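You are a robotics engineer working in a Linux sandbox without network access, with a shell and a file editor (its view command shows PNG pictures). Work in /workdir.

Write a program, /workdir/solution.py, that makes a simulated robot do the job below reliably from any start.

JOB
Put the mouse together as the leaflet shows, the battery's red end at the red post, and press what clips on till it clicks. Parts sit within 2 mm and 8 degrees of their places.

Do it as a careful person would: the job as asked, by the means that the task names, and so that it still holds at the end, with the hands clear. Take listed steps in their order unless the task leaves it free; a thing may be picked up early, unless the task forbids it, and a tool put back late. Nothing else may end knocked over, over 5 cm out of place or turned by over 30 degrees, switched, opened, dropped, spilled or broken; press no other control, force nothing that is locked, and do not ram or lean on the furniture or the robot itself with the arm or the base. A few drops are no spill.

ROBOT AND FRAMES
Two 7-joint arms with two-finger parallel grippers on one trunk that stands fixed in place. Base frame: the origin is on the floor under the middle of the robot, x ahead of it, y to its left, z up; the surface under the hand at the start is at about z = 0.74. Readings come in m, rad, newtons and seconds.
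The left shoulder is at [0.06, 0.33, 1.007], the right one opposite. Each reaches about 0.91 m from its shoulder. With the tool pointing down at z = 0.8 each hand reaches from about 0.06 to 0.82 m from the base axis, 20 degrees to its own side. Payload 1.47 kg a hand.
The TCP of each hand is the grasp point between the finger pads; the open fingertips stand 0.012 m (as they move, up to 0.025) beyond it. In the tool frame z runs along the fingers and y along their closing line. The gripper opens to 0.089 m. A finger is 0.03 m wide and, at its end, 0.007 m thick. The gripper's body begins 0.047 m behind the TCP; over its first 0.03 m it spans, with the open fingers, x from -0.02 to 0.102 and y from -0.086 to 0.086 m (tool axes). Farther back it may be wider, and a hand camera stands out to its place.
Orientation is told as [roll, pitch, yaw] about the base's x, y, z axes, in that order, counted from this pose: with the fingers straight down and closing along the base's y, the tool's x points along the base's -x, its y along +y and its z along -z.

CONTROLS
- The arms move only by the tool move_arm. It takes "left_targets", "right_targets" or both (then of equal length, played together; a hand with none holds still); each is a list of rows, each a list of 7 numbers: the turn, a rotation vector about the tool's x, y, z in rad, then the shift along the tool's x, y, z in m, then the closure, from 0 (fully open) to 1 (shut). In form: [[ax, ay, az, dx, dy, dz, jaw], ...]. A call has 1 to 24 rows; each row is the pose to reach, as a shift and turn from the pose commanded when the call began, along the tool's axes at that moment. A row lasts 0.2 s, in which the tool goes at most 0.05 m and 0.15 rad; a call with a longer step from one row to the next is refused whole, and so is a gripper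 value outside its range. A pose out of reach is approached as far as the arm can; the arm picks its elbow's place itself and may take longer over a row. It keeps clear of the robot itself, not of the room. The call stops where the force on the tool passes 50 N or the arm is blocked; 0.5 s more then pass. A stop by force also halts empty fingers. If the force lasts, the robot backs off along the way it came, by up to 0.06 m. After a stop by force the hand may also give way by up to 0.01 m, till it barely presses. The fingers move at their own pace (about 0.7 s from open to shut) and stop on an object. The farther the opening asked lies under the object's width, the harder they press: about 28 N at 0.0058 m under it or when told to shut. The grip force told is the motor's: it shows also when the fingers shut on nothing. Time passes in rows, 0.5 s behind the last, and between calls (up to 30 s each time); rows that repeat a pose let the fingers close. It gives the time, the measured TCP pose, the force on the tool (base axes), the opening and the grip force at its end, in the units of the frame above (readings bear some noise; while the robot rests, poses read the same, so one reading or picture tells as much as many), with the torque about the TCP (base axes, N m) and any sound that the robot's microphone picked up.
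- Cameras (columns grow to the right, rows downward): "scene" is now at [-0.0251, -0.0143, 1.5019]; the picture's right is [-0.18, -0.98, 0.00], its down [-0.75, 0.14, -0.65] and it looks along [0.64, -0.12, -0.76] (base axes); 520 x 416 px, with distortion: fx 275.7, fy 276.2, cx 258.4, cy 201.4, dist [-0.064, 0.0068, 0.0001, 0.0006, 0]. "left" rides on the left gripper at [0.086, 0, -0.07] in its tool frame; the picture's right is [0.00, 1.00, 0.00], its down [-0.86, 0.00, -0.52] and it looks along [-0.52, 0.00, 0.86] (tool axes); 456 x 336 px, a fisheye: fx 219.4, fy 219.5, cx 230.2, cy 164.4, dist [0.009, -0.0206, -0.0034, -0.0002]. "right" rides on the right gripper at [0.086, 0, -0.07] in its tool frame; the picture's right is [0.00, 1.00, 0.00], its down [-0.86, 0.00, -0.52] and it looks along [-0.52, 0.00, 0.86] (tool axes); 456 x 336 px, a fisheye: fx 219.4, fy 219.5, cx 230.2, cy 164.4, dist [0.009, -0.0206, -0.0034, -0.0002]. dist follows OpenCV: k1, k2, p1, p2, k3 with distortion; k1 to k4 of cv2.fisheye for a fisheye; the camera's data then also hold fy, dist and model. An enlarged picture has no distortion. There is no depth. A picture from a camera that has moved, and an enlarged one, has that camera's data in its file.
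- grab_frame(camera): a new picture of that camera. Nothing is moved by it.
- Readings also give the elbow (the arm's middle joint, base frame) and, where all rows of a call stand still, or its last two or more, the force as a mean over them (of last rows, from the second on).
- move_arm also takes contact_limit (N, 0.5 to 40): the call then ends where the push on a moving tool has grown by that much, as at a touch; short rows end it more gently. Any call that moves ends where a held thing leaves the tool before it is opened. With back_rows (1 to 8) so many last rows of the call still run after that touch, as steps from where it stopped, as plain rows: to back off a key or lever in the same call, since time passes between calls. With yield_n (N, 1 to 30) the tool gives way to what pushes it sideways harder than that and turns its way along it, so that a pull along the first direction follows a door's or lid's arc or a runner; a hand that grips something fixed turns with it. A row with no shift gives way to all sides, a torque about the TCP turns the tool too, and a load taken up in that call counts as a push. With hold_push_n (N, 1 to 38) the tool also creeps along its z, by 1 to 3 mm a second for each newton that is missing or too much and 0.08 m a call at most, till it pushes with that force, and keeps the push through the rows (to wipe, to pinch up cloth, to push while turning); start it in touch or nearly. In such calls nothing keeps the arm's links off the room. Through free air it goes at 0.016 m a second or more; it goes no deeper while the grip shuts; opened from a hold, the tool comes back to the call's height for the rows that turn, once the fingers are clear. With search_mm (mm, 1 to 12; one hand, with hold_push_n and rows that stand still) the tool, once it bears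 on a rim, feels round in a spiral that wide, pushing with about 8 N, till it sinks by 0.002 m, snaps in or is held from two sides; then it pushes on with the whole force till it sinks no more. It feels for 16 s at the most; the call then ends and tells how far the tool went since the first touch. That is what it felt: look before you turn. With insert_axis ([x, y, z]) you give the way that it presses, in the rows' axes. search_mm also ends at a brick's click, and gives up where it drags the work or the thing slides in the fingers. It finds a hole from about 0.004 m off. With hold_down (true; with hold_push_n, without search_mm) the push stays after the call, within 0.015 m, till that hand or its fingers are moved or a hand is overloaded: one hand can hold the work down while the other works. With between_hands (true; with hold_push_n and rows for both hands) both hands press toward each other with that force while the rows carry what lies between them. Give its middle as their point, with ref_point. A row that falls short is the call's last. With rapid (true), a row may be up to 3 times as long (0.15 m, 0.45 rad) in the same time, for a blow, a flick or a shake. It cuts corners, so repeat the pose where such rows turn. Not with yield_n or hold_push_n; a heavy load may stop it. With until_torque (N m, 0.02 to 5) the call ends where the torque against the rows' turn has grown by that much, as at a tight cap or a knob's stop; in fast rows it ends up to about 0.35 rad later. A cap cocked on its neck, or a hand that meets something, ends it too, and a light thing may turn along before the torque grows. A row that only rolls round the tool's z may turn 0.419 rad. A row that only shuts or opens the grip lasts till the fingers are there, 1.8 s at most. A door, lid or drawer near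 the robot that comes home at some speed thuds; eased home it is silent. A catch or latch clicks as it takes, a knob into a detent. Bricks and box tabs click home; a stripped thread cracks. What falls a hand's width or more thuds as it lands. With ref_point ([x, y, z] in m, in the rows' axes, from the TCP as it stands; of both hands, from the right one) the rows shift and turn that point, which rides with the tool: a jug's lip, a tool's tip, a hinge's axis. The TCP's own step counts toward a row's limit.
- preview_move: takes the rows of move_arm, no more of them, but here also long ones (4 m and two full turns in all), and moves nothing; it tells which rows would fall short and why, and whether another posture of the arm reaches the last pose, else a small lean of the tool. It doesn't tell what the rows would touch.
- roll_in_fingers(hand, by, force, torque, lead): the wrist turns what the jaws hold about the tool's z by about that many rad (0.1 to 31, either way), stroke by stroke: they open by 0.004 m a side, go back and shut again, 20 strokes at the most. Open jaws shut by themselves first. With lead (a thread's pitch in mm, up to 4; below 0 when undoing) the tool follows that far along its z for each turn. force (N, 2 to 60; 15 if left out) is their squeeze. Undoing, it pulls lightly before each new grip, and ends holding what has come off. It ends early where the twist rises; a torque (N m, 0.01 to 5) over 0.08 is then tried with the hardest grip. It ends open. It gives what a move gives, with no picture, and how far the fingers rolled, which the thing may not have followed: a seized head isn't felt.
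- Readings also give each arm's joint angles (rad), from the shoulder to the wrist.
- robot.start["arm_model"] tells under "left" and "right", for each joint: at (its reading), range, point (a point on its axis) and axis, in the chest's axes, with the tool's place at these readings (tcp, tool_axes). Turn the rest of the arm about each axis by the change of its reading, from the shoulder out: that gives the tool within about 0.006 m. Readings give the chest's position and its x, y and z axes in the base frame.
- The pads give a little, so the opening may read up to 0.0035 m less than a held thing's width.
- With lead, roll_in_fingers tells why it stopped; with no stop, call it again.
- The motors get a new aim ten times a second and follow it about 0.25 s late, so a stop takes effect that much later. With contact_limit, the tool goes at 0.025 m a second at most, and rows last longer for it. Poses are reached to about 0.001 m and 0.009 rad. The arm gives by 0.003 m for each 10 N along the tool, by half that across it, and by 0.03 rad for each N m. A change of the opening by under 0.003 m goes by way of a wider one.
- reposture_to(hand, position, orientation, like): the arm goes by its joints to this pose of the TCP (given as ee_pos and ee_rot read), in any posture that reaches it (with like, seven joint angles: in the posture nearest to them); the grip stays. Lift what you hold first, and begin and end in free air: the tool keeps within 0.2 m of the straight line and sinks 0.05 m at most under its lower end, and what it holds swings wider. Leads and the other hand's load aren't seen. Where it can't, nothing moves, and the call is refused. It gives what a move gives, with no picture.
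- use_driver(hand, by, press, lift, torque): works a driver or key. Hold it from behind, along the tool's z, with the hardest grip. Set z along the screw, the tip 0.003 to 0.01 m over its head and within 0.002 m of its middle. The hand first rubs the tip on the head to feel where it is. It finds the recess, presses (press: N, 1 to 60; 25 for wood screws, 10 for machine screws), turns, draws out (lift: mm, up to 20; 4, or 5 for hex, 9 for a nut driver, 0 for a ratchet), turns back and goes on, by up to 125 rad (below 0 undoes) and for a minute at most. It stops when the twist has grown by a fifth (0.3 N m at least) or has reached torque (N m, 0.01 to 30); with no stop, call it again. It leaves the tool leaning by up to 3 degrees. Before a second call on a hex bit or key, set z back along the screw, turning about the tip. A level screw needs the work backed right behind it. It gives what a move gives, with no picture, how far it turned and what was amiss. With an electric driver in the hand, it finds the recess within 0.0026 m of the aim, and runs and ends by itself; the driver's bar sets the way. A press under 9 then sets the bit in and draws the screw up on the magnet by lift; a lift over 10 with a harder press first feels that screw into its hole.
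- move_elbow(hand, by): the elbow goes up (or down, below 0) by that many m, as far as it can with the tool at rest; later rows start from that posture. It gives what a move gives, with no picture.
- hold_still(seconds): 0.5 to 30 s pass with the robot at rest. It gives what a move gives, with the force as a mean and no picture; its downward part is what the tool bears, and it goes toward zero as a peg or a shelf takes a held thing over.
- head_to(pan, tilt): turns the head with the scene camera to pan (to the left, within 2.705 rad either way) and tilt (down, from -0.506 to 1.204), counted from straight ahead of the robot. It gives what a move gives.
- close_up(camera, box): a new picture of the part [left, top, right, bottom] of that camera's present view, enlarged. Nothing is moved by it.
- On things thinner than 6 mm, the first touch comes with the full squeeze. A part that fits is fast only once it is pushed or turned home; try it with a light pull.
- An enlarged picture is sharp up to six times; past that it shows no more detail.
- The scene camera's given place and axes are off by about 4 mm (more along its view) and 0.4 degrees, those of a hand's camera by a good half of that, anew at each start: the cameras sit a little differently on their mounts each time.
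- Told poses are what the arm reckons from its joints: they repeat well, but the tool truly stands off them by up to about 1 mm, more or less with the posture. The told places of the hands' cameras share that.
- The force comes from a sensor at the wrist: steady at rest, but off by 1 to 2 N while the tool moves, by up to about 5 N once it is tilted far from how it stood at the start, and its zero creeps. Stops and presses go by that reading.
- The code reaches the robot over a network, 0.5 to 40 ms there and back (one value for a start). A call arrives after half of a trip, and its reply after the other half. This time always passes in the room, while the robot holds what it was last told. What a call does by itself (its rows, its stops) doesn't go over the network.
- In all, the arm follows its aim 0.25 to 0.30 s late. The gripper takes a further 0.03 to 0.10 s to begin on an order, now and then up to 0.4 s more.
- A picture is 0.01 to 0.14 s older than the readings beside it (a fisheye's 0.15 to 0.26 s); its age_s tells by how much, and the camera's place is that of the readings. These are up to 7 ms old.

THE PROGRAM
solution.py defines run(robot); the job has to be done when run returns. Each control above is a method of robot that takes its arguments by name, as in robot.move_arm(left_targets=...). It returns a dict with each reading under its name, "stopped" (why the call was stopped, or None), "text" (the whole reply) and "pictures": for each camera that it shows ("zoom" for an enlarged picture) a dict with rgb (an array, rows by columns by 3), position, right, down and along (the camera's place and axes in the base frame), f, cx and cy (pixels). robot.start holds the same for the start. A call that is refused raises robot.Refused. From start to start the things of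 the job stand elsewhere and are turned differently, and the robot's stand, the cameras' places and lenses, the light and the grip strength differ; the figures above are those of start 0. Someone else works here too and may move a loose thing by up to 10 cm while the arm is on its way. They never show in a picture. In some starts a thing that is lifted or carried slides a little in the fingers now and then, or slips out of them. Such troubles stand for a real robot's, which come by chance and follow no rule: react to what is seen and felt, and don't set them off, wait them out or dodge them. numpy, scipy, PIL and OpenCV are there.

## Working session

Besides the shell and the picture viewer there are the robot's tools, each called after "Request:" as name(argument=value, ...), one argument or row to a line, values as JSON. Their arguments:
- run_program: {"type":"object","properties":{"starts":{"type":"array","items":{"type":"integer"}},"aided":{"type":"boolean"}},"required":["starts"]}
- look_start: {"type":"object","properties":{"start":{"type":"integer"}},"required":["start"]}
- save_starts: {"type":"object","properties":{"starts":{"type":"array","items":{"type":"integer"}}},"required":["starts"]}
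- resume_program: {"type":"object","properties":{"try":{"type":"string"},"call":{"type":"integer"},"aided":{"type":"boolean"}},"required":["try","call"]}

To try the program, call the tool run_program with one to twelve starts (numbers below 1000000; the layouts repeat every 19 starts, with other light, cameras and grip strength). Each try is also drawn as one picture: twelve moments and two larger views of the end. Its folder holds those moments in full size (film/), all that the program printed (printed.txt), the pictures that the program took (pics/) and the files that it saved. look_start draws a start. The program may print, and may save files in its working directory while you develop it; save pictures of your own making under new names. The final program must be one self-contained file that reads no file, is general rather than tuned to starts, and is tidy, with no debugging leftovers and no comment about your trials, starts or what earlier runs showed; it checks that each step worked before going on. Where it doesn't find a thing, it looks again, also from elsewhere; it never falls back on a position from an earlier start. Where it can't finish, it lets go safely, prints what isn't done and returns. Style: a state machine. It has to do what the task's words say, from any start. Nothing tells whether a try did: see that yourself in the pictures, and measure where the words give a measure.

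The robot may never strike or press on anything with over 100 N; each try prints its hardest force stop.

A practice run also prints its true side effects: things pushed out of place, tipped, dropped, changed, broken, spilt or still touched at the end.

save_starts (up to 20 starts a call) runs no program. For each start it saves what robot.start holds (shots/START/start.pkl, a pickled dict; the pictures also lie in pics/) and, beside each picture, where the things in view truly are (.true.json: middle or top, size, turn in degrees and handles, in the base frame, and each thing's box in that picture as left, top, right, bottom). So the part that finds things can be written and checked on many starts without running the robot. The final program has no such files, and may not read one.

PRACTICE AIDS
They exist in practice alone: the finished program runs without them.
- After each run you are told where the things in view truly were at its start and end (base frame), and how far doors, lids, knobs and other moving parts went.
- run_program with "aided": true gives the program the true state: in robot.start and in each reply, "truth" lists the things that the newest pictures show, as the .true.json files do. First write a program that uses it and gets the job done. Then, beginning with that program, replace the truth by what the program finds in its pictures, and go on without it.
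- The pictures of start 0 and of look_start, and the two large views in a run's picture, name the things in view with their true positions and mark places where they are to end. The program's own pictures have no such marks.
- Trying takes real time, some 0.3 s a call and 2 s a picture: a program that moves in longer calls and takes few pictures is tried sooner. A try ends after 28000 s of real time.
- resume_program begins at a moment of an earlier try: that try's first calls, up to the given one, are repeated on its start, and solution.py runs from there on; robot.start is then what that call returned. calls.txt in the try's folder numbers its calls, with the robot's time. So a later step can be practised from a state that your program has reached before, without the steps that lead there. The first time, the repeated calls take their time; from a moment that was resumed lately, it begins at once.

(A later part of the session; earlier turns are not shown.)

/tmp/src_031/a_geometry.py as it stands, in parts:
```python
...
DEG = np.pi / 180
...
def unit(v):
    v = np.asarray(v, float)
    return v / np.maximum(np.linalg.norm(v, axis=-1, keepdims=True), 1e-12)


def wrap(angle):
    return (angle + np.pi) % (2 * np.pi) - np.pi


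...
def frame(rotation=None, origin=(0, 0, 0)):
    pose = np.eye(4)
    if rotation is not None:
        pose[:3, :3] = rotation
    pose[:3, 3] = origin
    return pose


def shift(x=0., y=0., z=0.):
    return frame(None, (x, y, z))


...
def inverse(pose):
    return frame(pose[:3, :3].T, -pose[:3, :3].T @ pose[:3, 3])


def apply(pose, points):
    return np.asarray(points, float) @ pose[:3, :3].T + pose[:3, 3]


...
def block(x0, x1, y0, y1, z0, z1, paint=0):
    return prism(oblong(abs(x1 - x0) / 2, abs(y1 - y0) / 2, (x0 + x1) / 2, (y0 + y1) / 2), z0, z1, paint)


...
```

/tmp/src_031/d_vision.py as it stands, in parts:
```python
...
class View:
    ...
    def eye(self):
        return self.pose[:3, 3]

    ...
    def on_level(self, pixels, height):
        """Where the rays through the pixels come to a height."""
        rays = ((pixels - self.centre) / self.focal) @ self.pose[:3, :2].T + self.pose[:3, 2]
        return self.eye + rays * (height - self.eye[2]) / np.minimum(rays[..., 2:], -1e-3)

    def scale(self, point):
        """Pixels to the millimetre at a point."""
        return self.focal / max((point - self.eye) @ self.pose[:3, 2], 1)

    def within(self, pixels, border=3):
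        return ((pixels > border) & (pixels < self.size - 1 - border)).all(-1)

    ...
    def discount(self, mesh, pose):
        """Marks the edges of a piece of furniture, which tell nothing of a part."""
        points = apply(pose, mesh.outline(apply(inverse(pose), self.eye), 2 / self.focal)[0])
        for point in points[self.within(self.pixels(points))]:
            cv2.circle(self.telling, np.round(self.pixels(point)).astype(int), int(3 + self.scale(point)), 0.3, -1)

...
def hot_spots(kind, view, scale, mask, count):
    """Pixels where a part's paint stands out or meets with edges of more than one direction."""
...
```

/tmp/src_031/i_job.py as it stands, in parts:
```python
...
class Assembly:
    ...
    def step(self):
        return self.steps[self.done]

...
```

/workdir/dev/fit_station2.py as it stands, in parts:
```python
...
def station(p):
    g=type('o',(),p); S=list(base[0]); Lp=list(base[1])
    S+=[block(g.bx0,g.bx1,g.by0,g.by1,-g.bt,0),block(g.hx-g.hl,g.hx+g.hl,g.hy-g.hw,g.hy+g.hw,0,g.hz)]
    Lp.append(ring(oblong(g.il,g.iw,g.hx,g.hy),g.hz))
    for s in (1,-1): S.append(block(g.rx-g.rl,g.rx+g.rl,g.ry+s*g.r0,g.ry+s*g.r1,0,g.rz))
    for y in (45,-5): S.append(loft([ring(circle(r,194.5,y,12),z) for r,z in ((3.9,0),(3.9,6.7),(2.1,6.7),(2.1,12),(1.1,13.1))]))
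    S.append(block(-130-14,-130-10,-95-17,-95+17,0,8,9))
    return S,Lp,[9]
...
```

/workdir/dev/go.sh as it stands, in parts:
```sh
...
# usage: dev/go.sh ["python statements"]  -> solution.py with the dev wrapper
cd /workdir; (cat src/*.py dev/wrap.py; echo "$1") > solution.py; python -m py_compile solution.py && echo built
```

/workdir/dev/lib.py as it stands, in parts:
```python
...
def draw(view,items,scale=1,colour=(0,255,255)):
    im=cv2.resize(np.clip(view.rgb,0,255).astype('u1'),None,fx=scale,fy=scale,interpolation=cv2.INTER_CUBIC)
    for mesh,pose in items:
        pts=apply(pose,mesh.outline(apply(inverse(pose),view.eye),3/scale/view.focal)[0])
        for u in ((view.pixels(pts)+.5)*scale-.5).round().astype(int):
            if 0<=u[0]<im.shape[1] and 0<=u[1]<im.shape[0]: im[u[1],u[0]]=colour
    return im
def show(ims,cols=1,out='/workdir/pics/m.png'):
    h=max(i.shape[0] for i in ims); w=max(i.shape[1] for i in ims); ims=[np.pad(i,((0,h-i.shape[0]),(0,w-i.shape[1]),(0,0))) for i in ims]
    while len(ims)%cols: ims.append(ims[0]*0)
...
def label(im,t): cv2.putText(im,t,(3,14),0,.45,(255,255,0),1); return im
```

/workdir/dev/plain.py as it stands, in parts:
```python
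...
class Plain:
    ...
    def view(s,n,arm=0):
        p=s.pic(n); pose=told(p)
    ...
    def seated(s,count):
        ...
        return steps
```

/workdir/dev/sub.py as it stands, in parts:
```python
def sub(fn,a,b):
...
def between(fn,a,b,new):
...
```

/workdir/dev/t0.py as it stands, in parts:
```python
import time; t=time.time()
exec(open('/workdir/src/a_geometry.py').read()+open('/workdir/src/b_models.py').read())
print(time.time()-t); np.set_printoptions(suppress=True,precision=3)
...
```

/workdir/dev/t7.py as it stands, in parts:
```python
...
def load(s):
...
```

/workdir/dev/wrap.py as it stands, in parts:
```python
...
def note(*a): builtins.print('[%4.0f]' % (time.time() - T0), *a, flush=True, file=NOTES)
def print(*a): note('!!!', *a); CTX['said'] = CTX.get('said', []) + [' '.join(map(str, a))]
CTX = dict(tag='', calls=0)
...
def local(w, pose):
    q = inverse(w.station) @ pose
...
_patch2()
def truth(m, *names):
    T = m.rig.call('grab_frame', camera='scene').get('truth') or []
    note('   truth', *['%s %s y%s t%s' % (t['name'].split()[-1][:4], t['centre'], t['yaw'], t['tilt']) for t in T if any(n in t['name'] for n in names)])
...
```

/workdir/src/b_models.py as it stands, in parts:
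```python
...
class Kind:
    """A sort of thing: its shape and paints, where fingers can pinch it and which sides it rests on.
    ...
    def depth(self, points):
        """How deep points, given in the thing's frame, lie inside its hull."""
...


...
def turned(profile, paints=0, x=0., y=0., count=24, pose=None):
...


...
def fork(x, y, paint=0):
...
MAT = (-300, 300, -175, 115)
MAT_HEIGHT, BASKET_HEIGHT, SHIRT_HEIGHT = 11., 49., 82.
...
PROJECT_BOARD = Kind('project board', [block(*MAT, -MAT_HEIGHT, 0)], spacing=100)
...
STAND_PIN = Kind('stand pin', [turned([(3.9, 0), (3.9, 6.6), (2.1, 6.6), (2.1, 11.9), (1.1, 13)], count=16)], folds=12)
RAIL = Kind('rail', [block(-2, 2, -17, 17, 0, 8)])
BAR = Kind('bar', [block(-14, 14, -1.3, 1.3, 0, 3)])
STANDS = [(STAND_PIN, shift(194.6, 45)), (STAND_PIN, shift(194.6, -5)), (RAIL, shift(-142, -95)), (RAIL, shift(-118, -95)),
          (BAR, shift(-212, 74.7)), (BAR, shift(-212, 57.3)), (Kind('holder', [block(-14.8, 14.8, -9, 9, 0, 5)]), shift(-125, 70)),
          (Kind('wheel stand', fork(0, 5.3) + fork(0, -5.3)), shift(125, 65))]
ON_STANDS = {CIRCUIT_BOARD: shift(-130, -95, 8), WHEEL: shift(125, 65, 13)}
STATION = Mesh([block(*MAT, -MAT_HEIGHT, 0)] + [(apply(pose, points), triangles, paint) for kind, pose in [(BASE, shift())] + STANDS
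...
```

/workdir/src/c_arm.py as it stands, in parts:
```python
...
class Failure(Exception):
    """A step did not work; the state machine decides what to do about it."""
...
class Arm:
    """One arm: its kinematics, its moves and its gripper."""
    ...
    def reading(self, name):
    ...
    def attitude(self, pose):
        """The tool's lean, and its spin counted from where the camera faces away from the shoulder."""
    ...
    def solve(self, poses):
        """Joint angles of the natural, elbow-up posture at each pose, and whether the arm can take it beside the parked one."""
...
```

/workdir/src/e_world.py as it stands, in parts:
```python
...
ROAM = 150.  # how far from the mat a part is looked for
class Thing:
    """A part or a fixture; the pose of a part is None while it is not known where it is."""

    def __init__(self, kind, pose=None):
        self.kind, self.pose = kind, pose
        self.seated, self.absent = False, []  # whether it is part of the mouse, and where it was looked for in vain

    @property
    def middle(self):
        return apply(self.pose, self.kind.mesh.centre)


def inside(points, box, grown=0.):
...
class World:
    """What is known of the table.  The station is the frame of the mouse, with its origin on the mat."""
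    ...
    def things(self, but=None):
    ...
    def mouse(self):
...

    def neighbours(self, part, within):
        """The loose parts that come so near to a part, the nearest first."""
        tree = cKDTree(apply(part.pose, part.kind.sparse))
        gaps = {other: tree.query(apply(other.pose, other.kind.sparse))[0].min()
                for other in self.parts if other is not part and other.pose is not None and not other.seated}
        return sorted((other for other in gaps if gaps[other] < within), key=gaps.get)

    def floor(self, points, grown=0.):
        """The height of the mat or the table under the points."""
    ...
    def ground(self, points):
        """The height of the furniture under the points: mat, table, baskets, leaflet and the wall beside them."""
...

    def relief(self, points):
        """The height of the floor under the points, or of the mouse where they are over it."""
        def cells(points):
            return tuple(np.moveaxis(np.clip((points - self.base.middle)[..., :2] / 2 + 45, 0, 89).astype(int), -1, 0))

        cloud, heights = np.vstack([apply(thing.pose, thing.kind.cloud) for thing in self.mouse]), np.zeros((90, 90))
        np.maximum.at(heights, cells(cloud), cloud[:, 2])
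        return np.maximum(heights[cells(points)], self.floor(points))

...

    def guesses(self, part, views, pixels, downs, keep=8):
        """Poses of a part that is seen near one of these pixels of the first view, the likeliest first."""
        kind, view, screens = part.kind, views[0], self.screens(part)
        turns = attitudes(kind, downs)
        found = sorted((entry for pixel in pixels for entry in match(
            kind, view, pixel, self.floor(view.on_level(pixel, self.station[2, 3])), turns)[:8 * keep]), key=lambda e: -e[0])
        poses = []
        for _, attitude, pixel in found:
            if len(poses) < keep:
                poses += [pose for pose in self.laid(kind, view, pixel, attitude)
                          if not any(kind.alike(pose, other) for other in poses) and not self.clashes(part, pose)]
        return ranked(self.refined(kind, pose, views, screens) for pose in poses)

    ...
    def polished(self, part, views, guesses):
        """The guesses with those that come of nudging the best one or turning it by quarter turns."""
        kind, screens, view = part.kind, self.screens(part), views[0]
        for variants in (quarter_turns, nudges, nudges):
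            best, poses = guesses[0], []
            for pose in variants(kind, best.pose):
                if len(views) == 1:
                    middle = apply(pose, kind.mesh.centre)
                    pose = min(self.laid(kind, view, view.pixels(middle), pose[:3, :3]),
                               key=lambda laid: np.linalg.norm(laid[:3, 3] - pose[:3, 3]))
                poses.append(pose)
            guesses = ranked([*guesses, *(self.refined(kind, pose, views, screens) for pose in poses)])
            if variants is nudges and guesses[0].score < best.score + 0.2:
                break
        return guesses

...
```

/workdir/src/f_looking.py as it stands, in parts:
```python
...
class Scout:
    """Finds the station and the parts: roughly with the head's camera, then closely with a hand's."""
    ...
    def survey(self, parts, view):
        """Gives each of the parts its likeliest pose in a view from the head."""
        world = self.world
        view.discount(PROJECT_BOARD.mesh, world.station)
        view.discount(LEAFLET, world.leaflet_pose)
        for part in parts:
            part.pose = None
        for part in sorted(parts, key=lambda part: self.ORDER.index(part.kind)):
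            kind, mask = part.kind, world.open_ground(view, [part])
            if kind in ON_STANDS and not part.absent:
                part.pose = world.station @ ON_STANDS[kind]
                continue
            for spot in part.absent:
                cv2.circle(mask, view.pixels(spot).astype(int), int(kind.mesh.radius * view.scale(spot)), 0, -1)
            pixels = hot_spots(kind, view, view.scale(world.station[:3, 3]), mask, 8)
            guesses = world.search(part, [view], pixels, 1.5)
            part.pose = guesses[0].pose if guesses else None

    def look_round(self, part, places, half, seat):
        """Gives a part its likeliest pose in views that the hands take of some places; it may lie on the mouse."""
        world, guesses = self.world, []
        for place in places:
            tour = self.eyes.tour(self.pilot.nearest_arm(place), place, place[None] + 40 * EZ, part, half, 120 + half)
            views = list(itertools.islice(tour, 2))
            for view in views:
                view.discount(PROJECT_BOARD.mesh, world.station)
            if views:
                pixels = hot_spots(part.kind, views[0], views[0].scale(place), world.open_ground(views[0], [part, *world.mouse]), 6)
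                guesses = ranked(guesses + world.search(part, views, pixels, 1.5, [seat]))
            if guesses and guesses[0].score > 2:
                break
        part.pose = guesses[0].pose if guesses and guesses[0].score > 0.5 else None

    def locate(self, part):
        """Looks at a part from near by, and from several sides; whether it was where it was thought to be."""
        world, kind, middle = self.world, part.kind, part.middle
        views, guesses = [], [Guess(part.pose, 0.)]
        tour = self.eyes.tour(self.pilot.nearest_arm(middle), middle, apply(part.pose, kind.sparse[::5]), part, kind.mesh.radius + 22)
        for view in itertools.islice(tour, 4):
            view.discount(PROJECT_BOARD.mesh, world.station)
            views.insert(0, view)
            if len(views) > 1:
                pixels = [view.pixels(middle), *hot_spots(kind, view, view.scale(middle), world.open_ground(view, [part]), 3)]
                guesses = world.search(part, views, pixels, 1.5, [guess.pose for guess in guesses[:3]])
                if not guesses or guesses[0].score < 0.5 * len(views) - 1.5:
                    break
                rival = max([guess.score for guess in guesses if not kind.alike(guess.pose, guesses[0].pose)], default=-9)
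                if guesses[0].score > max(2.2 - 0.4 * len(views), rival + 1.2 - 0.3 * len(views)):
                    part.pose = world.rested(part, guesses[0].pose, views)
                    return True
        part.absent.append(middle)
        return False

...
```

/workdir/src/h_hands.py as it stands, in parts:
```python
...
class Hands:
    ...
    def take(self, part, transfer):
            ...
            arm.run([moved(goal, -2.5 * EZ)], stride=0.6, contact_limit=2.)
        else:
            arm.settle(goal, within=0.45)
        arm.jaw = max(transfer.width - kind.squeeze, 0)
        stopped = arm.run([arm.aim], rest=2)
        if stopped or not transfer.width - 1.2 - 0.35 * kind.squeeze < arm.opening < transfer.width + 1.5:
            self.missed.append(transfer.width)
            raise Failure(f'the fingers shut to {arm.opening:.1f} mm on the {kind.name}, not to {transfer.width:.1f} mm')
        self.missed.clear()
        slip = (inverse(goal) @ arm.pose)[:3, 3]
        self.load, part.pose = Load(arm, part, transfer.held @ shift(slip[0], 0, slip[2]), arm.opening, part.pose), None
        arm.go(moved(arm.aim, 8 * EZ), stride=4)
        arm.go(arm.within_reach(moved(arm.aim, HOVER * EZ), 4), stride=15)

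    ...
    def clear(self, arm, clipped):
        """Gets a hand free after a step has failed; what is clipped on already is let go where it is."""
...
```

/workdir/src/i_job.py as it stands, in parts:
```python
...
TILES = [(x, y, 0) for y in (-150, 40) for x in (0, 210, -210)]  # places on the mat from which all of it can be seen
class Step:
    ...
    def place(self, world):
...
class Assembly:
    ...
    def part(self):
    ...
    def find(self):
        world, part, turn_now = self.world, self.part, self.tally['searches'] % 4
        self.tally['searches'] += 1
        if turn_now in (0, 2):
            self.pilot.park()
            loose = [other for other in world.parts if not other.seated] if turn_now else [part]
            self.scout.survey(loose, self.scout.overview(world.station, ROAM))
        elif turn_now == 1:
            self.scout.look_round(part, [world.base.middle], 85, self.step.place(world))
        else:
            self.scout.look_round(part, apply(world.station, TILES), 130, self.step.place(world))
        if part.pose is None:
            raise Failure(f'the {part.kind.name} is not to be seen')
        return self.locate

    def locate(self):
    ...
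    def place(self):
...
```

```bash
cd /workdir && cp -r src dev/src_042 && cat > dev/t22.py <<'E'
exec(open('/workdir/dev/plain.py').read())
def trial(p,part,ns,arm):
    w=p.world; views=[p.view(n,arm) for n in ns]
    # the point the views were aimed at
    A=sum(np.eye(3)-np.outer(r,r) for r in (unit(v.on_level(v.size/2,0)-v.eye) for v in views)); b=sum((np.eye(3)-np.outer(r,r))@v.eye for v,r in ((v,unit(v.on_level(v.size/2,0)-v.eye)) for v in views))
    mid=np.linalg.solve(A,b); part.pose=frame(np.eye(3),mid-part.kind.mesh.centre); part.absent=[]
    class E:
        def tour(s,*a): return iter(views)
    class Pi:
        def nearest_arm(s,*a): pass
    sc=Scout.__new__(Scout); sc.world,sc.eyes,sc.pilot=w,E(),Pi(); best={}
    search=World.search
    def s2(self,part,views,*a):
        g=search(self,part,views,*a); best[len(views)]=[round(float(x.score),1) for x in g[:3]]; return g
    World.search=s2; t=time.time(); ok=sc.locate(part); World.search=search
    q=inverse(w.station)@part.pose
    print(ns,'arm',arm,'OK ' if ok else 'not',best,apply(inverse(w.station),mid),q[:3,3],Rotation.from_matrix(q[:3,:3]).as_euler('xyz')/DEG,'%.0fs'%(time.time()-t),flush=True)
    return label(cv2.resize(draw(views[1],[(part.kind.mesh,part.pose)] if ok else []),(260,260)),str(ns[0]))
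cases={'042_start101':[((710,716,723),0),((741,750,755),0),((774,785,789,796),0),((843,852,863),0),((1021,1027),0)],
       '042_start110':[((735,745,756),1),((850,859,868),1),((781,787,795),0)]}
run=sys.argv[1]; p=Plain(run); steps=p.seated(7); ims=[]
for ns,arm in cases[run]: ims.append(trial(p,steps[7].part,ns,arm))
show(ims,5,f'/workdir/pics/m{run[-3:]}.png')
E
python dev/t22.py 042_start101 & python dev/t22.py 042_start110; wait
```

```text
(710, 716, 723) arm 0 OK  {2: [1.8, 1.7, 1.6], 3: [5.3, 5.3, 5.3]} [-127.52   73.05    4.73] [-126.13   65.99   15.43] [180.    -0.   -79.67] 4s
(735, 745, 756) arm 1 not {2: [0.6, 0.5, 0.5], 3: [-0.5, -0.5, -0.6]} [-119.26  -85.86    5.01] [-119.26  -85.86    0.26] [-0.    0.   90.36] 5s
(850, 859, 868) arm 1 not {2: [-0.1, -0.2, -0.2], 3: [-1.6, -1.6, -1.6]} [-118.43  -92.07   12.73] [-118.43  -92.07    7.98] [-0.    0.   90.36] 5s
(741, 750, 755) arm 0 not {2: [1.4, 1.4, 1.4], 3: [0.9, 0.9, 0.9]} [27.17 11.18 22.32] [27.17 11.18 17.57] [ 0.    0.   89.97] 6s
(781, 787, 795) arm 0 not {2: [0.2, 0.2, 0.1], 3: [-0.7, -0.7, -0.8]} [25.75 14.62 25.75] [25.75 14.62 21.  ] [-0.    0.   90.36] 8s
(774, 785, 789, 796) arm 0 not {2: [1.4, 1.3, 1.3], 3: [0.2, 0.2, 0.2], 4: [-0.5, -0.6, -0.6]} [32.22 13.66 22.42] [32.22 13.66 17.67] [ 0.    0.   89.97] 11s
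(843, 852, 863) arm 0 not {2: [-0.4, -0.5, -0.5], 3: [-1.8, -1.9, -1.9]} [ 0.61 -6.57 21.76] [ 0.61 -6.57 17.01] [ 0.    0.   89.97] 7s
(1021, 1027) arm 0 OK  {2: [6.6, 6.6, 6.6]} [-124.88   66.08    9.96] [-126.06   66.2     6.42] [ -0.   -0.  100.4] 1s
```

```bash
cd /workdir && cat > /tmp/ed.py <<'E'
exec(open('/workdir/dev/sub.py').read())
sub('src/b_models.py',"(Kind('holder', [block(-14.8, 14.8, -9, 9, 0, 5)]), shift(-125, 70)),","(Kind('holder', [block(-14.8, 14.8, -9, 9, 0, 6)]), shift(-125, 66.2)),")
between('src/e_world.py',"    def relief(self, points):","    def guesses(self",'''    def relief(self, points, things):
        """The height of the floor under the points, or of those of some things that they are over."""
        def cells(points):
            return tuple(np.moveaxis(np.clip((points - centre)[..., :2] / 2 + 45, 0, 89).astype(int), -1, 0))

        centre, heights = points.reshape(-1, 3).mean(0), np.zeros((90, 90))
        for thing in things:
            if np.linalg.norm(thing.middle - centre) < thing.kind.mesh.radius + 70:
                cloud = apply(thing.pose, thing.kind.cloud)
                np.maximum.at(heights, cells(cloud), cloud[:, 2])
        return np.maximum(heights[cells(points)], self.floor(points))

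    def laid(self, kind, view, pixel, attitude):
        """The poses in which a part, seen at a pixel, rests on the table, the mat, a stand or the mouse."""
        height = self.station[2, 3] - ((kind.mesh.hull - kind.mesh.centre) @ attitude[2]).min()
        origins = np.array([view.on_level(pixel, height + level) for level in np.arange(-MAT_HEIGHT, 37)]) - attitude @ kind.mesh.centre
        points = origins[:, None] + kind.sparse @ attitude.T
        gaps = np.abs([(points[..., 2] - under).min(1) for under in (self.floor(points), self.relief(points, self.fixed))])
        return [frame(attitude, origin) for origin in origins[(gaps < gaps.min(1, keepdims=True) + 0.1).any(0)]]

    def clashes(self, part, pose):
        """Whether a part at this pose would be well inside of the furniture or of another thing."""
        points = apply(pose, part.kind.sparse)
        near = [thing for thing in self.things(part)
                if np.linalg.norm(thing.middle - points.mean(0)) < thing.kind.mesh.radius + part.kind.mesh.radius]
        under = np.maximum(self.ground(points), self.relief(points, self.mouse if self.base in near else []))
        return (under > points[:, 2] + 4).mean() > 0.2 or any(
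            (thing.kind.depth(apply(inverse(thing.pose), points)) > -1).mean() > 0.5 for thing in near if thing not in self.mouse)

    def lookalikes(self, part):
        """The things that share a colour with a part."""
        return [thing for thing in self.things(part) if set(thing.kind.paints) & set(part.kind.paints) - {'black'}]

    def open_ground(self, view, part, under=()):
        """A mask of where a picture may show a part: on the mat, on the table round it or on some things of other colours."""
        pixels = np.mgrid[:view.size[0]:4, :view.size[1]:4].T + 1.5
        level = self.station[2, 3]
        free = inside(apply(inverse(self.station), view.on_level(pixels, level)), MAT, ROAM)
        for height in (0, BASKET_HEIGHT - 1):
            free &= self.ground(view.on_level(pixels, level + height)) < level + max(height, 25)
        mask = cv2.resize(free.astype('f4'), tuple(view.size), interpolation=cv2.INTER_NEAREST)
        for thing in {*self.things(part)} - {*under} | {*self.lookalikes(part)}:
            if view.within(view.pixels(thing.middle), -200):
                outline = cv2.convexHull(view.pixels(apply(thing.pose, thing.kind.mesh.hull)).astype('i4'))
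                cv2.polylines(cv2.fillPoly(mask, [outline], 0), [outline], True, 0, 3)
        return mask

    def hush(self, view, part):
        """Marks in a view the edges of the mat and of the things that could be taken for a part."""
        for thing in [self.board, *self.lookalikes(part)]:
            view.discount(thing.kind.mesh, thing.pose)

''')
sub('src/e_world.py','''    def neighbours(self, part, within):''','''    @property
    def fixed(self):
        return self.fixtures + [part for part in self.parts if part.seated]

    def neighbours(self, part, within):''')
sub('src/f_looking.py',"kind, mask = part.kind, world.open_ground(view, [part])","kind, mask = part.kind, world.open_ground(view, part, world.fixtures[1:] if part.absent else ())")
sub('src/f_looking.py','''            for view in views:
                view.discount(PROJECT_BOARD.mesh, world.station)
            if views:
                pixels = hot_spots(part.kind, views[0], views[0].scale(place), world.open_ground(views[0], [part, *world.mouse]), 6)''','''            for view in views:
                world.hush(view, part)
            if views:
                pixels = hot_spots(part.kind, views[0], views[0].scale(place), world.open_ground(views[0], part, world.fixed), 6)''')
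sub('src/f_looking.py','''            view.discount(PROJECT_BOARD.mesh, world.station)
            views.insert(0, view)''','''            world.hush(view, part)
            views.insert(0, view)''')
sub('src/f_looking.py',"world.open_ground(view, [part]), 3)]","world.open_ground(view, part, world.fixed), 3)]")
E
python /tmp/ed.py; python dev/t22.py 042_start101 & python dev/t22.py 042_start110; wait
```

```text
(710, 716, 723) arm 0 OK  {2: [6.7, 6.7, 6.7]} [-127.47   73.13    4.73] [-126.09   66.21    6.66] [ -0.     0.   100.27] 1s
(735, 745, 756) arm 1 OK  {2: [4.8, 4.4, 4.4]} [-119.26  -85.86    5.01] [-117.5   -91.17    9.12] [   0.      0.   -141.27] 1s
(850, 859, 868) arm 1 OK  {2: [6.4, 6.4, 6.4]} [-118.43  -92.07   12.73] [-118.23  -91.55    8.43] [   0.    -0.  -141.5] 1s
(781, 787, 795) arm 0 not {2: [-2.1, -2.2, -2.2]} [25.75 14.62 25.75] [25.75 14.62 21.  ] [ 0.   -0.   90.36] 5s
(741, 750, 755) arm 0 not {2: [-0.5, -0.6, -0.6], 3: [-0.7, -0.7, -0.7]} [27.17 11.18 22.31] [27.17 11.18 17.56] [-0.   -0.   89.94] 9s
(774, 785, 789, 796) arm 0 not {2: [-0.6, -0.6, -0.6]} [32.23 13.64 22.41] [32.23 13.64 17.66] [-0.   -0.   89.94] 3s
(843, 852, 863) arm 0 not {2: [0.1, 0.0, 0.0], 3: [-0.3, -0.4, -0.4]} [ 0.6  -6.57 21.76] [ 0.6  -6.57 17.01] [-0.   -0.   89.94] 9s
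(1021, 1027) arm 0 OK  {2: [6.6, 6.6, 6.6]} [-124.84   66.16    9.95] [-126.02   66.28    6.42] [ -0.   -0.  100.4] 1s
```

```bash
cd /workdir && grep -n "STAND_PIN\|fixtures\|\.absent\|relief\|open_ground" src/*.py dev/t2.py | grep -v "def " ; cat dev/t2.py; cat dev/fails.sh; cat dev/step.sh
```

```text
src/b_models.py:228:STAND_PIN = Kind('stand pin', [turned([(3.9, 0), (3.9, 6.6), (2.1, 6.6), (2.1, 11.9), (1.1, 13)], count=16)], folds=12)
src/b_models.py:231:STANDS = [(STAND_PIN, shift(194.6, 45)), (STAND_PIN, shift(194.6, -5)), (RAIL, shift(-142, -95)), (RAIL, shift(-118, -95)),
src/e_world.py:14:        self.seated, self.absent = False, []  # whether it is part of the mouse, and where it was looked for in vain
src/e_world.py:32:        self.fixtures = [self.base] + [Thing(kind, station @ pose) for kind, pose in STANDS]
src/e_world.py:41:        return [thing for thing in self.fixtures + self.parts if thing is not but and thing.pose is not None]
src/e_world.py:83:        return self.fixtures + [part for part in self.parts if part.seated]
src/e_world.py:130:        gaps = np.abs([(points[..., 2] - under).min(1) for under in (self.floor(points), self.relief(points, self.fixed))])
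src/e_world.py:138:        under = np.maximum(self.ground(points), self.relief(points, self.mouse if self.base in near else []))
src/f_looking.py:234:            kind, mask = part.kind, world.open_ground(view, part, world.fixtures[1:] if part.absent else ())
src/f_looking.py:235:            if kind in ON_STANDS and not part.absent:
src/f_looking.py:238:            for spot in part.absent:
src/f_looking.py:253:                pixels = hot_spots(part.kind, views[0], views[0].scale(place), world.open_ground(views[0], part, world.fixed), 6)
src/f_looking.py:268:                pixels = [view.pixels(middle), *hot_spots(kind, view, view.scale(middle), world.open_ground(view, part, world.fixed), 3)]
src/f_looking.py:276:        part.absent.append(middle)
dev/t2.py:14:            px=hot_spots(k,v,v.scale(true[:3,3]),w.open_ground(v,part),8)
exec(open('/workdir/dev/lib.py').read())
KINDS=[CIRCUIT_BOARD,WHEEL,PALM_SHELL,BATTERY,PINK_COVER,GREY_COVER,RECEIVER,LENS,WEIGHT,WEIGHT,SWITCH,SWITCH,BUTTON]
NAMES={'circuit board':'mouse circuit board','scroll wheel':'grey scroll wheel','palm shell':'pink palm shell','battery':'mouse battery','pink cover':'pink button cover','grey cover':'grey button cover','receiver':'blue receiver','lens':'yellow lens','weight':'brass weight','microswitch':'red microswitch','speed button':'white speed button'}
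ims=[]
for s in map(int,sys.argv[1:]):
    t=time.time(); L=loadlog(f'01[23]_start{s}'); v=mosaic([l['pic'] for l in L[1:]])
    T={(x['name'],tuple(x['centre'])):x for l in L for x in l['truth']}
    st=board_in(v); lf=leaflet_in(v,st); true=shift(*(L[0]['base']*1000),751.3)@turn(EZ,-np.pi/2)
    v.pose=true@inverse(st)@v.pose; w=World(true,lf); w.parts=[Thing(k) for k in KINDS]; out=[]; v.discount(PROJECT_BOARD.mesh,true); v.discount(LEAFLET,true@lf@LEAFLET_LEAN)
    for part in w.parts:
        k=part.kind
        if k in ON_STANDS: gs=[w.refined(k,true@ON_STANDS[k],[v],w.screens(part))]
        else:
            px=hot_spots(k,v,v.scale(true[:3,3]),w.open_ground(v,part),8)
            gs=w.guesses(part,[v],px,k.downs)
            if gs[0].score<1.5: gs=sorted(gs+w.guesses(part,[v],px,all_round(70),keep=16),key=lambda g:-g.score)
            if gs[0].score<2.5: gs=w.polished(part,[v],gs)
        g=gs[0]; part.pose=g.pose
        tr=[np.array(x['centre'])*1000-part.middle for x in T.values() if x['name']==NAMES[k.name]]
        e=min([np.linalg.norm(d[:2]) for d in tr]) if tr else -1
        far=[h.score for h in gs if k.apart(h.pose,g.pose)[0]>k.mesh.radius]
        (e>6 or g.score<1.5) and out.append('%s%s %.0f %.1f/%.1f'%('!!' if e>7 else '',k.name[:4],e,g.score,far[0] if far else -9))
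    print(s,'%.0fs'%(time.time()-t),' | '.join(out),flush=True)
    ims.append(draw(v,[(p.kind.mesh,p.pose) for p in w.parts]))
show(ims[:2])
#!/bin/bash
# compact list of failures per run
for d in /workdir/runs/$1*; do echo -n "${d##*start}: "; awk '/=== step/{s=$0; sub(/.*=== step /,"",s); sub(/ .*/,"",s)} /!!!/{m=$0; sub(/.*!!! /,"",m); gsub(/the |is |where it |was |thought to be/,"",m); m=s" "substr(m,1,'${2:-48}'); if(!(m in c)) o[n++]=m; c[m]++} END{for(i=0;i<n;i++) if (o[i]!~/mouse put/) printf "[%s]%s ",o[i],(c[o[i]]>1?"x"c[o[i]]:""); print ""}' $d/notes.txt; done
#!/bin/bash
# usage: step.sh RUN STEP [width]
sed -n "/=== step $2 /,/=== step $(($2+1)) /p" /workdir/runs/$1/notes.txt | sed -e 's/^\[ *[0-9]*\] *//' -e 's/  */ /g' -e 's/\[ /[/g' -e 's/stopped in row/row/; s/; the commanded pose.*//' | grep -v '^call.*stopped\|^review\|^glance' | cut -c1-${3:-140}
```

```bash
cd /workdir && cat > /tmp/ed.py <<'E'
exec(open('/workdir/dev/sub.py').read())
between('src/b_models.py',"STAND_PIN = Kind(","ON_STANDS = {",'''STAND_PIN, RAIL, BAR, HOLDER, WHEEL_STAND = (Kind('stand', surfaces, paints=['white']) for surfaces in (
    [turned([(3.9, 0), (3.9, 6.6), (2.1, 6.6), (2.1, 11.9), (1.1, 13)], count=16)], [block(-2, 2, -17, 17, 0, 8)],
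    [block(-14, 14, -1.3, 1.3, 0, 3)], [block(-14.8, 14.8, -9, 9, 0, 6)], fork(0, 5.3) + fork(0, -5.3)))
STANDS = [(STAND_PIN, shift(194.6, 45)), (STAND_PIN, shift(194.6, -5)), (RAIL, shift(-142, -95)), (RAIL, shift(-118, -95)),
          (BAR, shift(-212, 74.7)), (BAR, shift(-212, 57.3)), (HOLDER, shift(-125, 66.2)), (WHEEL_STAND, shift(125, 65))]
''')
sub('src/e_world.py','''        """Marks in a view the edges of the mat and of the things that could be taken for a part."""
        for thing in [self.board, *self.lookalikes(part)]:''','''        """Marks in a view the edges of the mat and of what in the mouse could be taken for a part."""
        for thing in [self.board, *(other for other in self.lookalikes(part) if other.seated)]:''')
sub('src/e_world.py',"for variants in (quarter_turns, nudges, nudges):","for variants in (quarter_turns, nudges, quarter_turns, nudges):")
sub('src/f_looking.py',"world.open_ground(view, part, world.fixed), 3)]","world.open_ground(view, part, world.fixed), 4)]")
sub('src/h_hands.py','''        self.missed.clear()
        slip =''','''        self.missed.clear()
        part.absent.clear()
        slip =''')
sub('src/i_job.py','''        else:
            self.scout.look_round(part, apply(world.station, TILES), 130, self.step.place(world))
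''','''        else:
            self.scout.look_round(part, apply(world.station, TILES), 130, self.step.place(world))
            del part.absent[:-1]
''')
sub('dev/wrap.py',"def truth(m, *names):",'''def _patch3():
    glide = Arm.glide
    def glide2(self, poses, rest=0):
        m = CTX.get('m'); D = CTX.setdefault('drops', collections.Counter())
        if 'rng' not in CTX: CTX['rng'] = np.random.default_rng([CTX.get('seed', 0), *np.abs(1e4 * self.reading('ee_pos')).astype(int)])
        R = CTX['rng']
        if m and m.hands.load and 'carry' in CTX['tag'] and len(poses) > 1 and D[m.done] < CTX.get('most', 2) and m.done in CTX.get('parts', range(13)) and R.random() < CTX.get('drop', 0):
            D[m.done] += 1; k = int(len(poses) * R.uniform(*CTX.get('span', (0, 1))))
            if k: glide(self, poses[:k])
            jaw, self.jaw = self.jaw, min(self.opening + 6, 88); self.run(poses[k:k + 2], rest=2); self.jaw = jaw; self.run([self.aim], rest=2)
            note('  DROP at', local(m.world, self.pose @ inverse(m.hands.load.held))); truth(m, m.part.kind.name.split()[-1])
            raise Failure('injected drop')
        return glide(self, poses, rest)
    Arm.glide = glide2
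_patch3()
def truth(m, *names):''')
E
python /tmp/ed.py; python dev/t22.py 042_start101 & python dev/t22.py 042_start110; wait; dev/go.sh "CTX.update(drop=0.35)"
```

```text
(710, 716, 723) arm 0 OK  {2: [6.7, 6.7, 6.7]} [-127.47   73.13    4.73] [-126.09   66.21    6.66] [ -0.     0.   100.27] 1s
(735, 745, 756) arm 1 OK  {2: [4.8, 4.4, 4.4]} [-119.26  -85.86    5.01] [-117.5   -91.17    9.12] [   0.      0.   -141.27] 1s
(850, 859, 868) arm 1 OK  {2: [6.4, 6.4, 6.4]} [-118.43  -92.07   12.73] [-118.23  -91.55    8.43] [   0.    -0.  -141.5] 1s
(781, 787, 795) arm 0 not {2: [-2.1, -2.2, -2.2]} [25.75 14.62 25.75] [25.75 14.62 21.  ] [ 0.   -0.   90.36] 5s
(741, 750, 755) arm 0 not {2: [-0.5, -0.5, -0.6], 3: [-0.8, -0.9, -0.9]} [27.17 11.18 22.31] [27.17 11.18 17.56] [-0.   -0.   89.94] 10s
(774, 785, 789, 796) arm 0 not {2: [-0.6, -0.6, -0.6]} [32.23 13.64 22.41] [32.23 13.64 17.66] [-0.   -0.   89.94] 4s
(843, 852, 863) arm 0 not {2: [0.1, 0.0, 0.0], 3: [-0.4, -0.4, -0.4]} [ 0.6  -6.57 21.76] [ 0.6  -6.57 17.01] [-0.   -0.   89.94] 9s
(1021, 1027) arm 0 OK  {2: [6.6, 6.6, 6.6]} [-124.84   66.16    9.95] [-126.02   66.28    6.42] [ -0.   -0.  100.4] 1s
built
```

Request:
run_program(
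  starts=[112,113,114,115,116,117,118,119,120,121,122,123],
  aided=true,
)

```text
start 112: the simulator could not run this start; take another

start 113: the program ran to its end; ended at 1820 s after 1141 calls; force stops 0; side effects: none; picture: runs/043_start113/film.png
truly, at the start (base frame, m): blue receiver middle [0.562, -0.094, 0.759], turned -86.0 degrees; brass weight middle [0.659, -0.133, 0.759], turned 107.0 degrees; yellow lens middle [0.67, -0.205, 0.758], turned -33.0 degrees; mouse circuit board middle [0.572, 0.082, 0.767], turned -90.0 degrees; mouse battery middle [0.667, 0.201, 0.758], turned -54.0 degrees; white speed button middle [0.803, 0.036, 0.747], turned 92.0 degrees; pink button cover middle [0.695, 0.047, 0.761], turned -46.0 degrees; grey button cover middle [0.546, -0.254, 0.761], turned 129.0 degrees; pink palm shell middle [0.491, -0.151, 0.764], turned -68.0 degrees; green project board middle [0.637, -0.048, 0.753], turned -90.0 degrees; black mouse base middle [0.667, -0.048, 0.761], turned -90.0 degrees; blue t-shirt middle [0.569, 0.414, 0.773], its own corners (two of the hem, then the upper outer ends) [[0.689, 0.377, 0.746], [0.576, 0.476, 0.746], [0.557, 0.45, 0.745], [0.613, 0.339, 0.745]], the middle of its top edge [0.505, 0.438, 0.749], 20% lying open; cream basket middle [0.582, 0.42, 0.77], turned -90.0 degrees
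truly, at the end (base frame, m): blue receiver middle [0.681, -0.019, 0.763], turned -89.0 degrees; brass weight middle [0.684, -0.043, 0.763], turned 116.0 degrees; yellow lens middle [0.667, -0.065, 0.762], turned 90.0 degrees; mouse circuit board middle [0.667, -0.077, 0.768], turned -89.0 degrees; grey scroll wheel middle [0.668, -0.087, 0.773], turned -89.0 degrees; mouse battery middle [0.667, -0.026, 0.762], turned -90.0 degrees; red microswitch middle [0.654, -0.081, 0.766], turned -89.0 degrees; white speed button middle [0.667, -0.065, 0.774], turned -89.0 degrees; pink button cover middle [0.686, -0.081, 0.771], turned -90.0 degrees; grey button cover middle [0.649, -0.081, 0.771], turned -89.0 degrees; pink palm shell middle [0.667, -0.022, 0.772], turned -89.0 degrees; blue t-shirt middle [0.569, 0.414, 0.773], its own corners (two of the hem, then the upper outer ends) [[0.689, 0.377, 0.746], [0.576, 0.476, 0.746], [0.557, 0.45, 0.745], [0.613, 0.339, 0.745]], the middle of its top edge [0.505, 0.438, 0.749], 20% lying open; cream basket middle [0.582, 0.42, 0.77], turned -90.0 degrees; green t-shirt middle [0.57, -0.522, 0.773], its own corners (two of the hem, then the upper outer ends) [[0.689, -0.559, 0.746], [0.577, -0.46, 0.746], [0.557, -0.486, 0.745], [0.613, -0.597, 0.745]], the middle of its top edge [0.505, -0.498, 0.749], 20% lying open; yellow basket middle [0.582, -0.516, 0.77], turned -90.0 degrees
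5 The mouse is put together.

start 114: the simulator could not run this start; take another

start 115: the simulator could not run this start; take another

start 116: the program ran to its end; ended at 2979 s after 1672 calls; force stops 0; side effects: none; picture: runs/043_start116/film.png
truly, at the start (base frame, m): blue receiver middle [0.635, -0.209, 0.759], turned 41.0 degrees; brass weight middle [0.48, -0.034, 0.746], turned -89.0 degrees; brass weight middle [0.515, 0.014, 0.759], turned 176.0 degrees; yellow lens middle [0.621, 0.15, 0.758], turned -93.0 degrees; mouse circuit board middle [0.572, 0.032, 0.767], turned -90.0 degrees; mouse battery middle [0.775, 0.189, 0.758], turned 35.0 degrees; white speed button middle [0.718, 0.054, 0.763], turned 156.0 degrees; pink button cover middle [0.756, -0.13, 0.761], turned 127.0 degrees; grey button cover middle [0.622, -0.254, 0.761], turned 16.0 degrees; pink palm shell middle [0.745, -0.323, 0.768], turned -132.0 degrees; blue t-shirt middle [0.569, 0.364, 0.773], its own corners (two of the hem, then the upper outer ends) [[0.689, 0.327, 0.746], [0.576, 0.426, 0.746], [0.557, 0.4, 0.745], [0.613, 0.289, 0.745]], the middle of its top edge [0.505, 0.388, 0.749], 20% lying open; cream basket middle [0.582, 0.37, 0.77], turned -90.0 degrees; green project board middle [0.637, -0.098, 0.753], turned -90.0 degrees; black mouse base middle [0.667, -0.098, 0.761], turned -90.0 degrees
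truly, at the end (base frame, m): blue receiver middle [0.681, -0.069, 0.763], turned 90.0 degrees; brass weight middle [0.65, -0.093, 0.763], turned 81.0 degrees; brass weight middle [0.684, -0.093, 0.763], turned 127.0 degrees; mouse circuit board middle [0.667, -0.127, 0.768], turned -90.0 degrees; grey scroll wheel middle [0.667, -0.137, 0.773], turned -91.0 degrees; mouse battery middle [0.667, -0.077, 0.762], turned -90.0 degrees; white speed button middle [0.667, -0.115, 0.774], turned 90.0 degrees; pink button cover middle [0.686, -0.131, 0.771], turned -89.0 degrees; grey button cover middle [0.649, -0.131, 0.771], turned -90.0 degrees; pink palm shell middle [0.667, -0.072, 0.772], turned -90.0 degrees; blue t-shirt middle [0.569, 0.364, 0.773], its own corners (two of the hem, then the upper outer ends) [[0.689, 0.327, 0.746], [0.576, 0.426, 0.746], [0.557, 0.4, 0.745], [0.613, 0.289, 0.745]], the middle of its top edge [0.505, 0.388, 0.749], 20% lying open; cream basket middle [0.582, 0.37, 0.77], turned -90.0 degrees; green t-shirt middle [0.57, -0.572, 0.773], its own corners (two of the hem, then the upper outer ends) [[0.689, -0.609, 0.746], [0.577, -0.51, 0.746], [0.557, -0.536, 0.745], [0.613, -0.647, 0.745]], the middle of its top edge [0.505, -0.548, 0.749], 20% lying open; yellow basket middle [0.582, -0.566, 0.77], turned -90.0 degrees
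17 The mouse is put together.

start 117: the program ran to its end; ended at 2528 s after 1545 calls; force stops 0; side effects: none; picture: runs/043_start117/film.png
truly, at the start (base frame, m): brass weight middle [0.562, 0.175, 0.759], turned -164.0 degrees; mouse circuit board middle [0.572, 0.132, 0.767], turned -90.0 degrees; mouse battery middle [0.664, 0.104, 0.758], turned 147.0 degrees; white speed button middle [0.471, 0.133, 0.747], turned -91.0 degrees; pink button cover middle [0.553, -0.078, 0.761], turned 43.0 degrees; grey button cover middle [0.773, 0.078, 0.76], turned -37.0 degrees; pink palm shell middle [0.76, -0.249, 0.768], turned -8.0 degrees; green project board middle [0.637, 0.002, 0.753], turned -90.0 degrees; black mouse base middle [0.667, 0.002, 0.761], turned -90.0 degrees; blue t-shirt middle [0.569, 0.464, 0.773], its own corners (two of the hem, then the upper outer ends) [[0.689, 0.427, 0.746], [0.576, 0.526, 0.746], [0.557, 0.5, 0.745], [0.613, 0.389, 0.745]], the middle of its top edge [0.505, 0.488, 0.749], 20% lying open; cream basket middle [0.582, 0.47, 0.77], turned -90.0 degrees; green t-shirt middle [0.57, -0.472, 0.773], its own corners (two of the hem, then the upper outer ends) [[0.689, -0.509, 0.746], [0.577, -0.41, 0.746], [0.557, -0.436, 0.745], [0.613, -0.547, 0.745]], the middle of its top edge [0.505, -0.448, 0.749], 20% lying open
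truly, at the end (base frame, m): brass weight middle [0.684, 0.007, 0.763], turned 140.0 degrees; mouse circuit board middle [0.667, -0.026, 0.768], turned -91.0 degrees; grey scroll wheel middle [0.667, -0.036, 0.773], turned -90.0 degrees; mouse battery middle [0.667, 0.024, 0.762], turned -91.0 degrees; red microswitch middle [0.654, -0.03, 0.766], turned -91.0 degrees; white speed button middle [0.667, -0.014, 0.774], turned -91.0 degrees; pink button cover middle [0.685, -0.031, 0.771], turned -91.0 degrees; grey button cover middle [0.648, -0.03, 0.771], turned -90.0 degrees; pink palm shell middle [0.667, 0.028, 0.772], turned -90.0 degrees; green t-shirt middle [0.57, -0.472, 0.773], its own corners (two of the hem, then the upper outer ends) [[0.689, -0.509, 0.746], [0.577, -0.41, 0.746], [0.557, -0.436, 0.745], [0.613, -0.547, 0.745]], the middle of its top edge [0.505, -0.448, 0.749], 20% lying open; blue t-shirt middle [0.569, 0.464, 0.773], its own corners (two of the hem, then the upper outer ends) [[0.689, 0.427, 0.746], [0.576, 0.526, 0.746], [0.557, 0.5, 0.745], [0.613, 0.389, 0.745]], the middle of its top edge [0.505, 0.488, 0.749], 20% lying open; yellow basket middle [0.582, -0.466, 0.77], turned -90.0 degrees; cream basket middle [0.582, 0.47, 0.77], turned -90.0 degrees
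12 The mouse is put together.

start 118: the simulator could not run this start; take another

start 119: the program ran to its end; ended at 2455 s after 1562 calls; force stops 0; side effects: none; picture: runs/043_start119/film.png
truly, at the start (base frame, m): blue receiver middle [0.608, -0.287, 0.759], turned 97.0 degrees; brass weight middle [0.58, -0.204, 0.759], turned -172.0 degrees; mouse circuit board middle [0.572, -0.018, 0.767], turned -90.0 degrees; mouse battery middle [0.667, 0.07, 0.758], turned -55.0 degrees; white speed button middle [0.463, -0.147, 0.752], turned -136.0 degrees; pink button cover middle [0.58, -0.145, 0.761], turned -31.0 degrees; grey button cover middle [0.733, -0.336, 0.761], turned 130.0 degrees; pink palm shell middle [0.58, -0.407, 0.768], turned -2.0 degrees; blue t-shirt middle [0.569, 0.314, 0.773], its own corners (two of the hem, then the upper outer ends) [[0.689, 0.277, 0.746], [0.576, 0.376, 0.746], [0.557, 0.35, 0.745], [0.613, 0.239, 0.745]], the middle of its top edge [0.505, 0.338, 0.749], 20% lying open; cream basket middle [0.582, 0.32, 0.77], turned -90.0 degrees; green project board middle [0.637, -0.148, 0.753], turned -90.0 degrees; black mouse base middle [0.667, -0.148, 0.761], turned -90.0 degrees
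truly, at the end (base frame, m): blue receiver middle [0.681, -0.118, 0.763], turned 91.0 degrees; brass weight middle [0.684, -0.142, 0.763], turned 168.0 degrees; brass weight middle [0.65, -0.142, 0.763], turned -145.0 degrees; yellow lens middle [0.668, -0.165, 0.762], turned 91.0 degrees; mouse circuit board middle [0.668, -0.176, 0.768], turned -89.0 degrees; mouse battery middle [0.667, -0.126, 0.762], turned -90.0 degrees; red microswitch middle [0.681, -0.18, 0.766], turned -89.0 degrees; red microswitch middle [0.658, -0.154, 0.768], turned 166.0 degrees; white speed button middle [0.463, -0.147, 0.752], turned -136.0 degrees; pink button cover middle [0.58, -0.145, 0.761], turned -31.0 degrees; grey button cover middle [0.733, -0.336, 0.761], turned 130.0 degrees; pink palm shell middle [0.58, -0.407, 0.768], turned -2.0 degrees; blue t-shirt middle [0.569, 0.314, 0.773], its own corners (two of the hem, then the upper outer ends) [[0.689, 0.277, 0.746], [0.576, 0.376, 0.746], [0.557, 0.35, 0.745], [0.613, 0.239, 0.745]], the middle of its top edge [0.505, 0.338, 0.749], 20% lying open; cream basket middle [0.582, 0.32, 0.77], turned -90.0 degrees; green t-shirt middle [0.57, -0.622, 0.773], its own corners (two of the hem, then the upper outer ends) [[0.689, -0.659, 0.746], [0.577, -0.56, 0.746], [0.557, -0.586, 0.745], [0.613, -0.697, 0.745]], the middle of its top edge [0.505, -0.598, 0.749], 20% lying open; yellow basket middle [0.582, -0.616, 0.77], turned -90.0 degrees
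31 Not done; still to go in: microswitch, scroll wheel, speed button, pink cover, grey cover, palm shell.

start 120: the program ran to its end; ended at 2741 s after 1688 calls; force stops 0; side effects: none; picture: runs/043_start120/film.png
truly, at the start (base frame, m): brass weight middle [0.544, 0.013, 0.759], turned 170.0 degrees; yellow lens middle [0.584, 0.078, 0.758], turned 116.0 degrees; mouse circuit board middle [0.572, 0.132, 0.767], turned -90.0 degrees; mouse battery middle [0.676, 0.199, 0.758], turned 16.0 degrees; white speed button middle [0.472, -0.047, 0.747], turned 89.0 degrees; pink button cover middle [0.739, -0.293, 0.76], turned -16.0 degrees; grey button cover middle [0.593, -0.212, 0.761], turned 12.0 degrees; pink palm shell middle [0.521, -0.16, 0.768], turned 28.0 degrees; green project board middle [0.637, 0.002, 0.753], turned -90.0 degrees; black mouse base middle [0.667, 0.002, 0.761], turned -90.0 degrees; blue t-shirt middle [0.569, 0.464, 0.773], its own corners (two of the hem, then the upper outer ends) [[0.689, 0.427, 0.746], [0.576, 0.526, 0.746], [0.557, 0.5, 0.745], [0.613, 0.389, 0.745]], the middle of its top edge [0.505, 0.488, 0.749], 20% lying open; cream basket middle [0.582, 0.47, 0.77], turned -90.0 degrees; green t-shirt middle [0.57, -0.472, 0.773], its own corners (two of the hem, then the upper outer ends) [[0.689, -0.509, 0.746], [0.577, -0.41, 0.746], [0.557, -0.436, 0.745], [0.613, -0.547, 0.745]], the middle of its top edge [0.505, -0.448, 0.749], 20% lying open
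truly, at the end (base frame, m): brass weight middle [0.65, 0.007, 0.763], turned -158.0 degrees; yellow lens middle [0.668, -0.015, 0.762], turned -90.0 degrees; mouse circuit board middle [0.667, -0.027, 0.768], turned -90.0 degrees; grey scroll wheel middle [0.668, -0.037, 0.773], turned -90.0 degrees; mouse battery middle [0.668, 0.023, 0.762], turned -91.0 degrees; red microswitch middle [0.654, -0.031, 0.766], turned -90.0 degrees; white speed button middle [0.667, -0.015, 0.774], turned 91.0 degrees; pink button cover middle [0.686, -0.031, 0.771], turned -91.0 degrees; grey button cover middle [0.649, -0.031, 0.771], turned -90.0 degrees; pink palm shell middle [0.668, 0.028, 0.772], turned -90.0 degrees; blue t-shirt middle [0.569, 0.464, 0.773], its own corners (two of the hem, then the upper outer ends) [[0.689, 0.427, 0.746], [0.576, 0.526, 0.746], [0.557, 0.5, 0.745], [0.613, 0.389, 0.745]], the middle of its top edge [0.505, 0.488, 0.749], 20% lying open; green t-shirt middle [0.57, -0.472, 0.773], its own corners (two of the hem, then the upper outer ends) [[0.689, -0.509, 0.746], [0.577, -0.41, 0.746], [0.557, -0.436, 0.745], [0.613, -0.547, 0.745]], the middle of its top edge [0.505, -0.448, 0.749], 20% lying open; cream basket middle [0.582, 0.47, 0.77], turned -90.0 degrees; yellow basket middle [0.582, -0.466, 0.77], turned -90.0 degrees
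17 The mouse is put together.

start 121: the simulator could not run this start; take another

start 122: the simulator could not run this start; take another

start 123: the simulator could not run this start; take another
```

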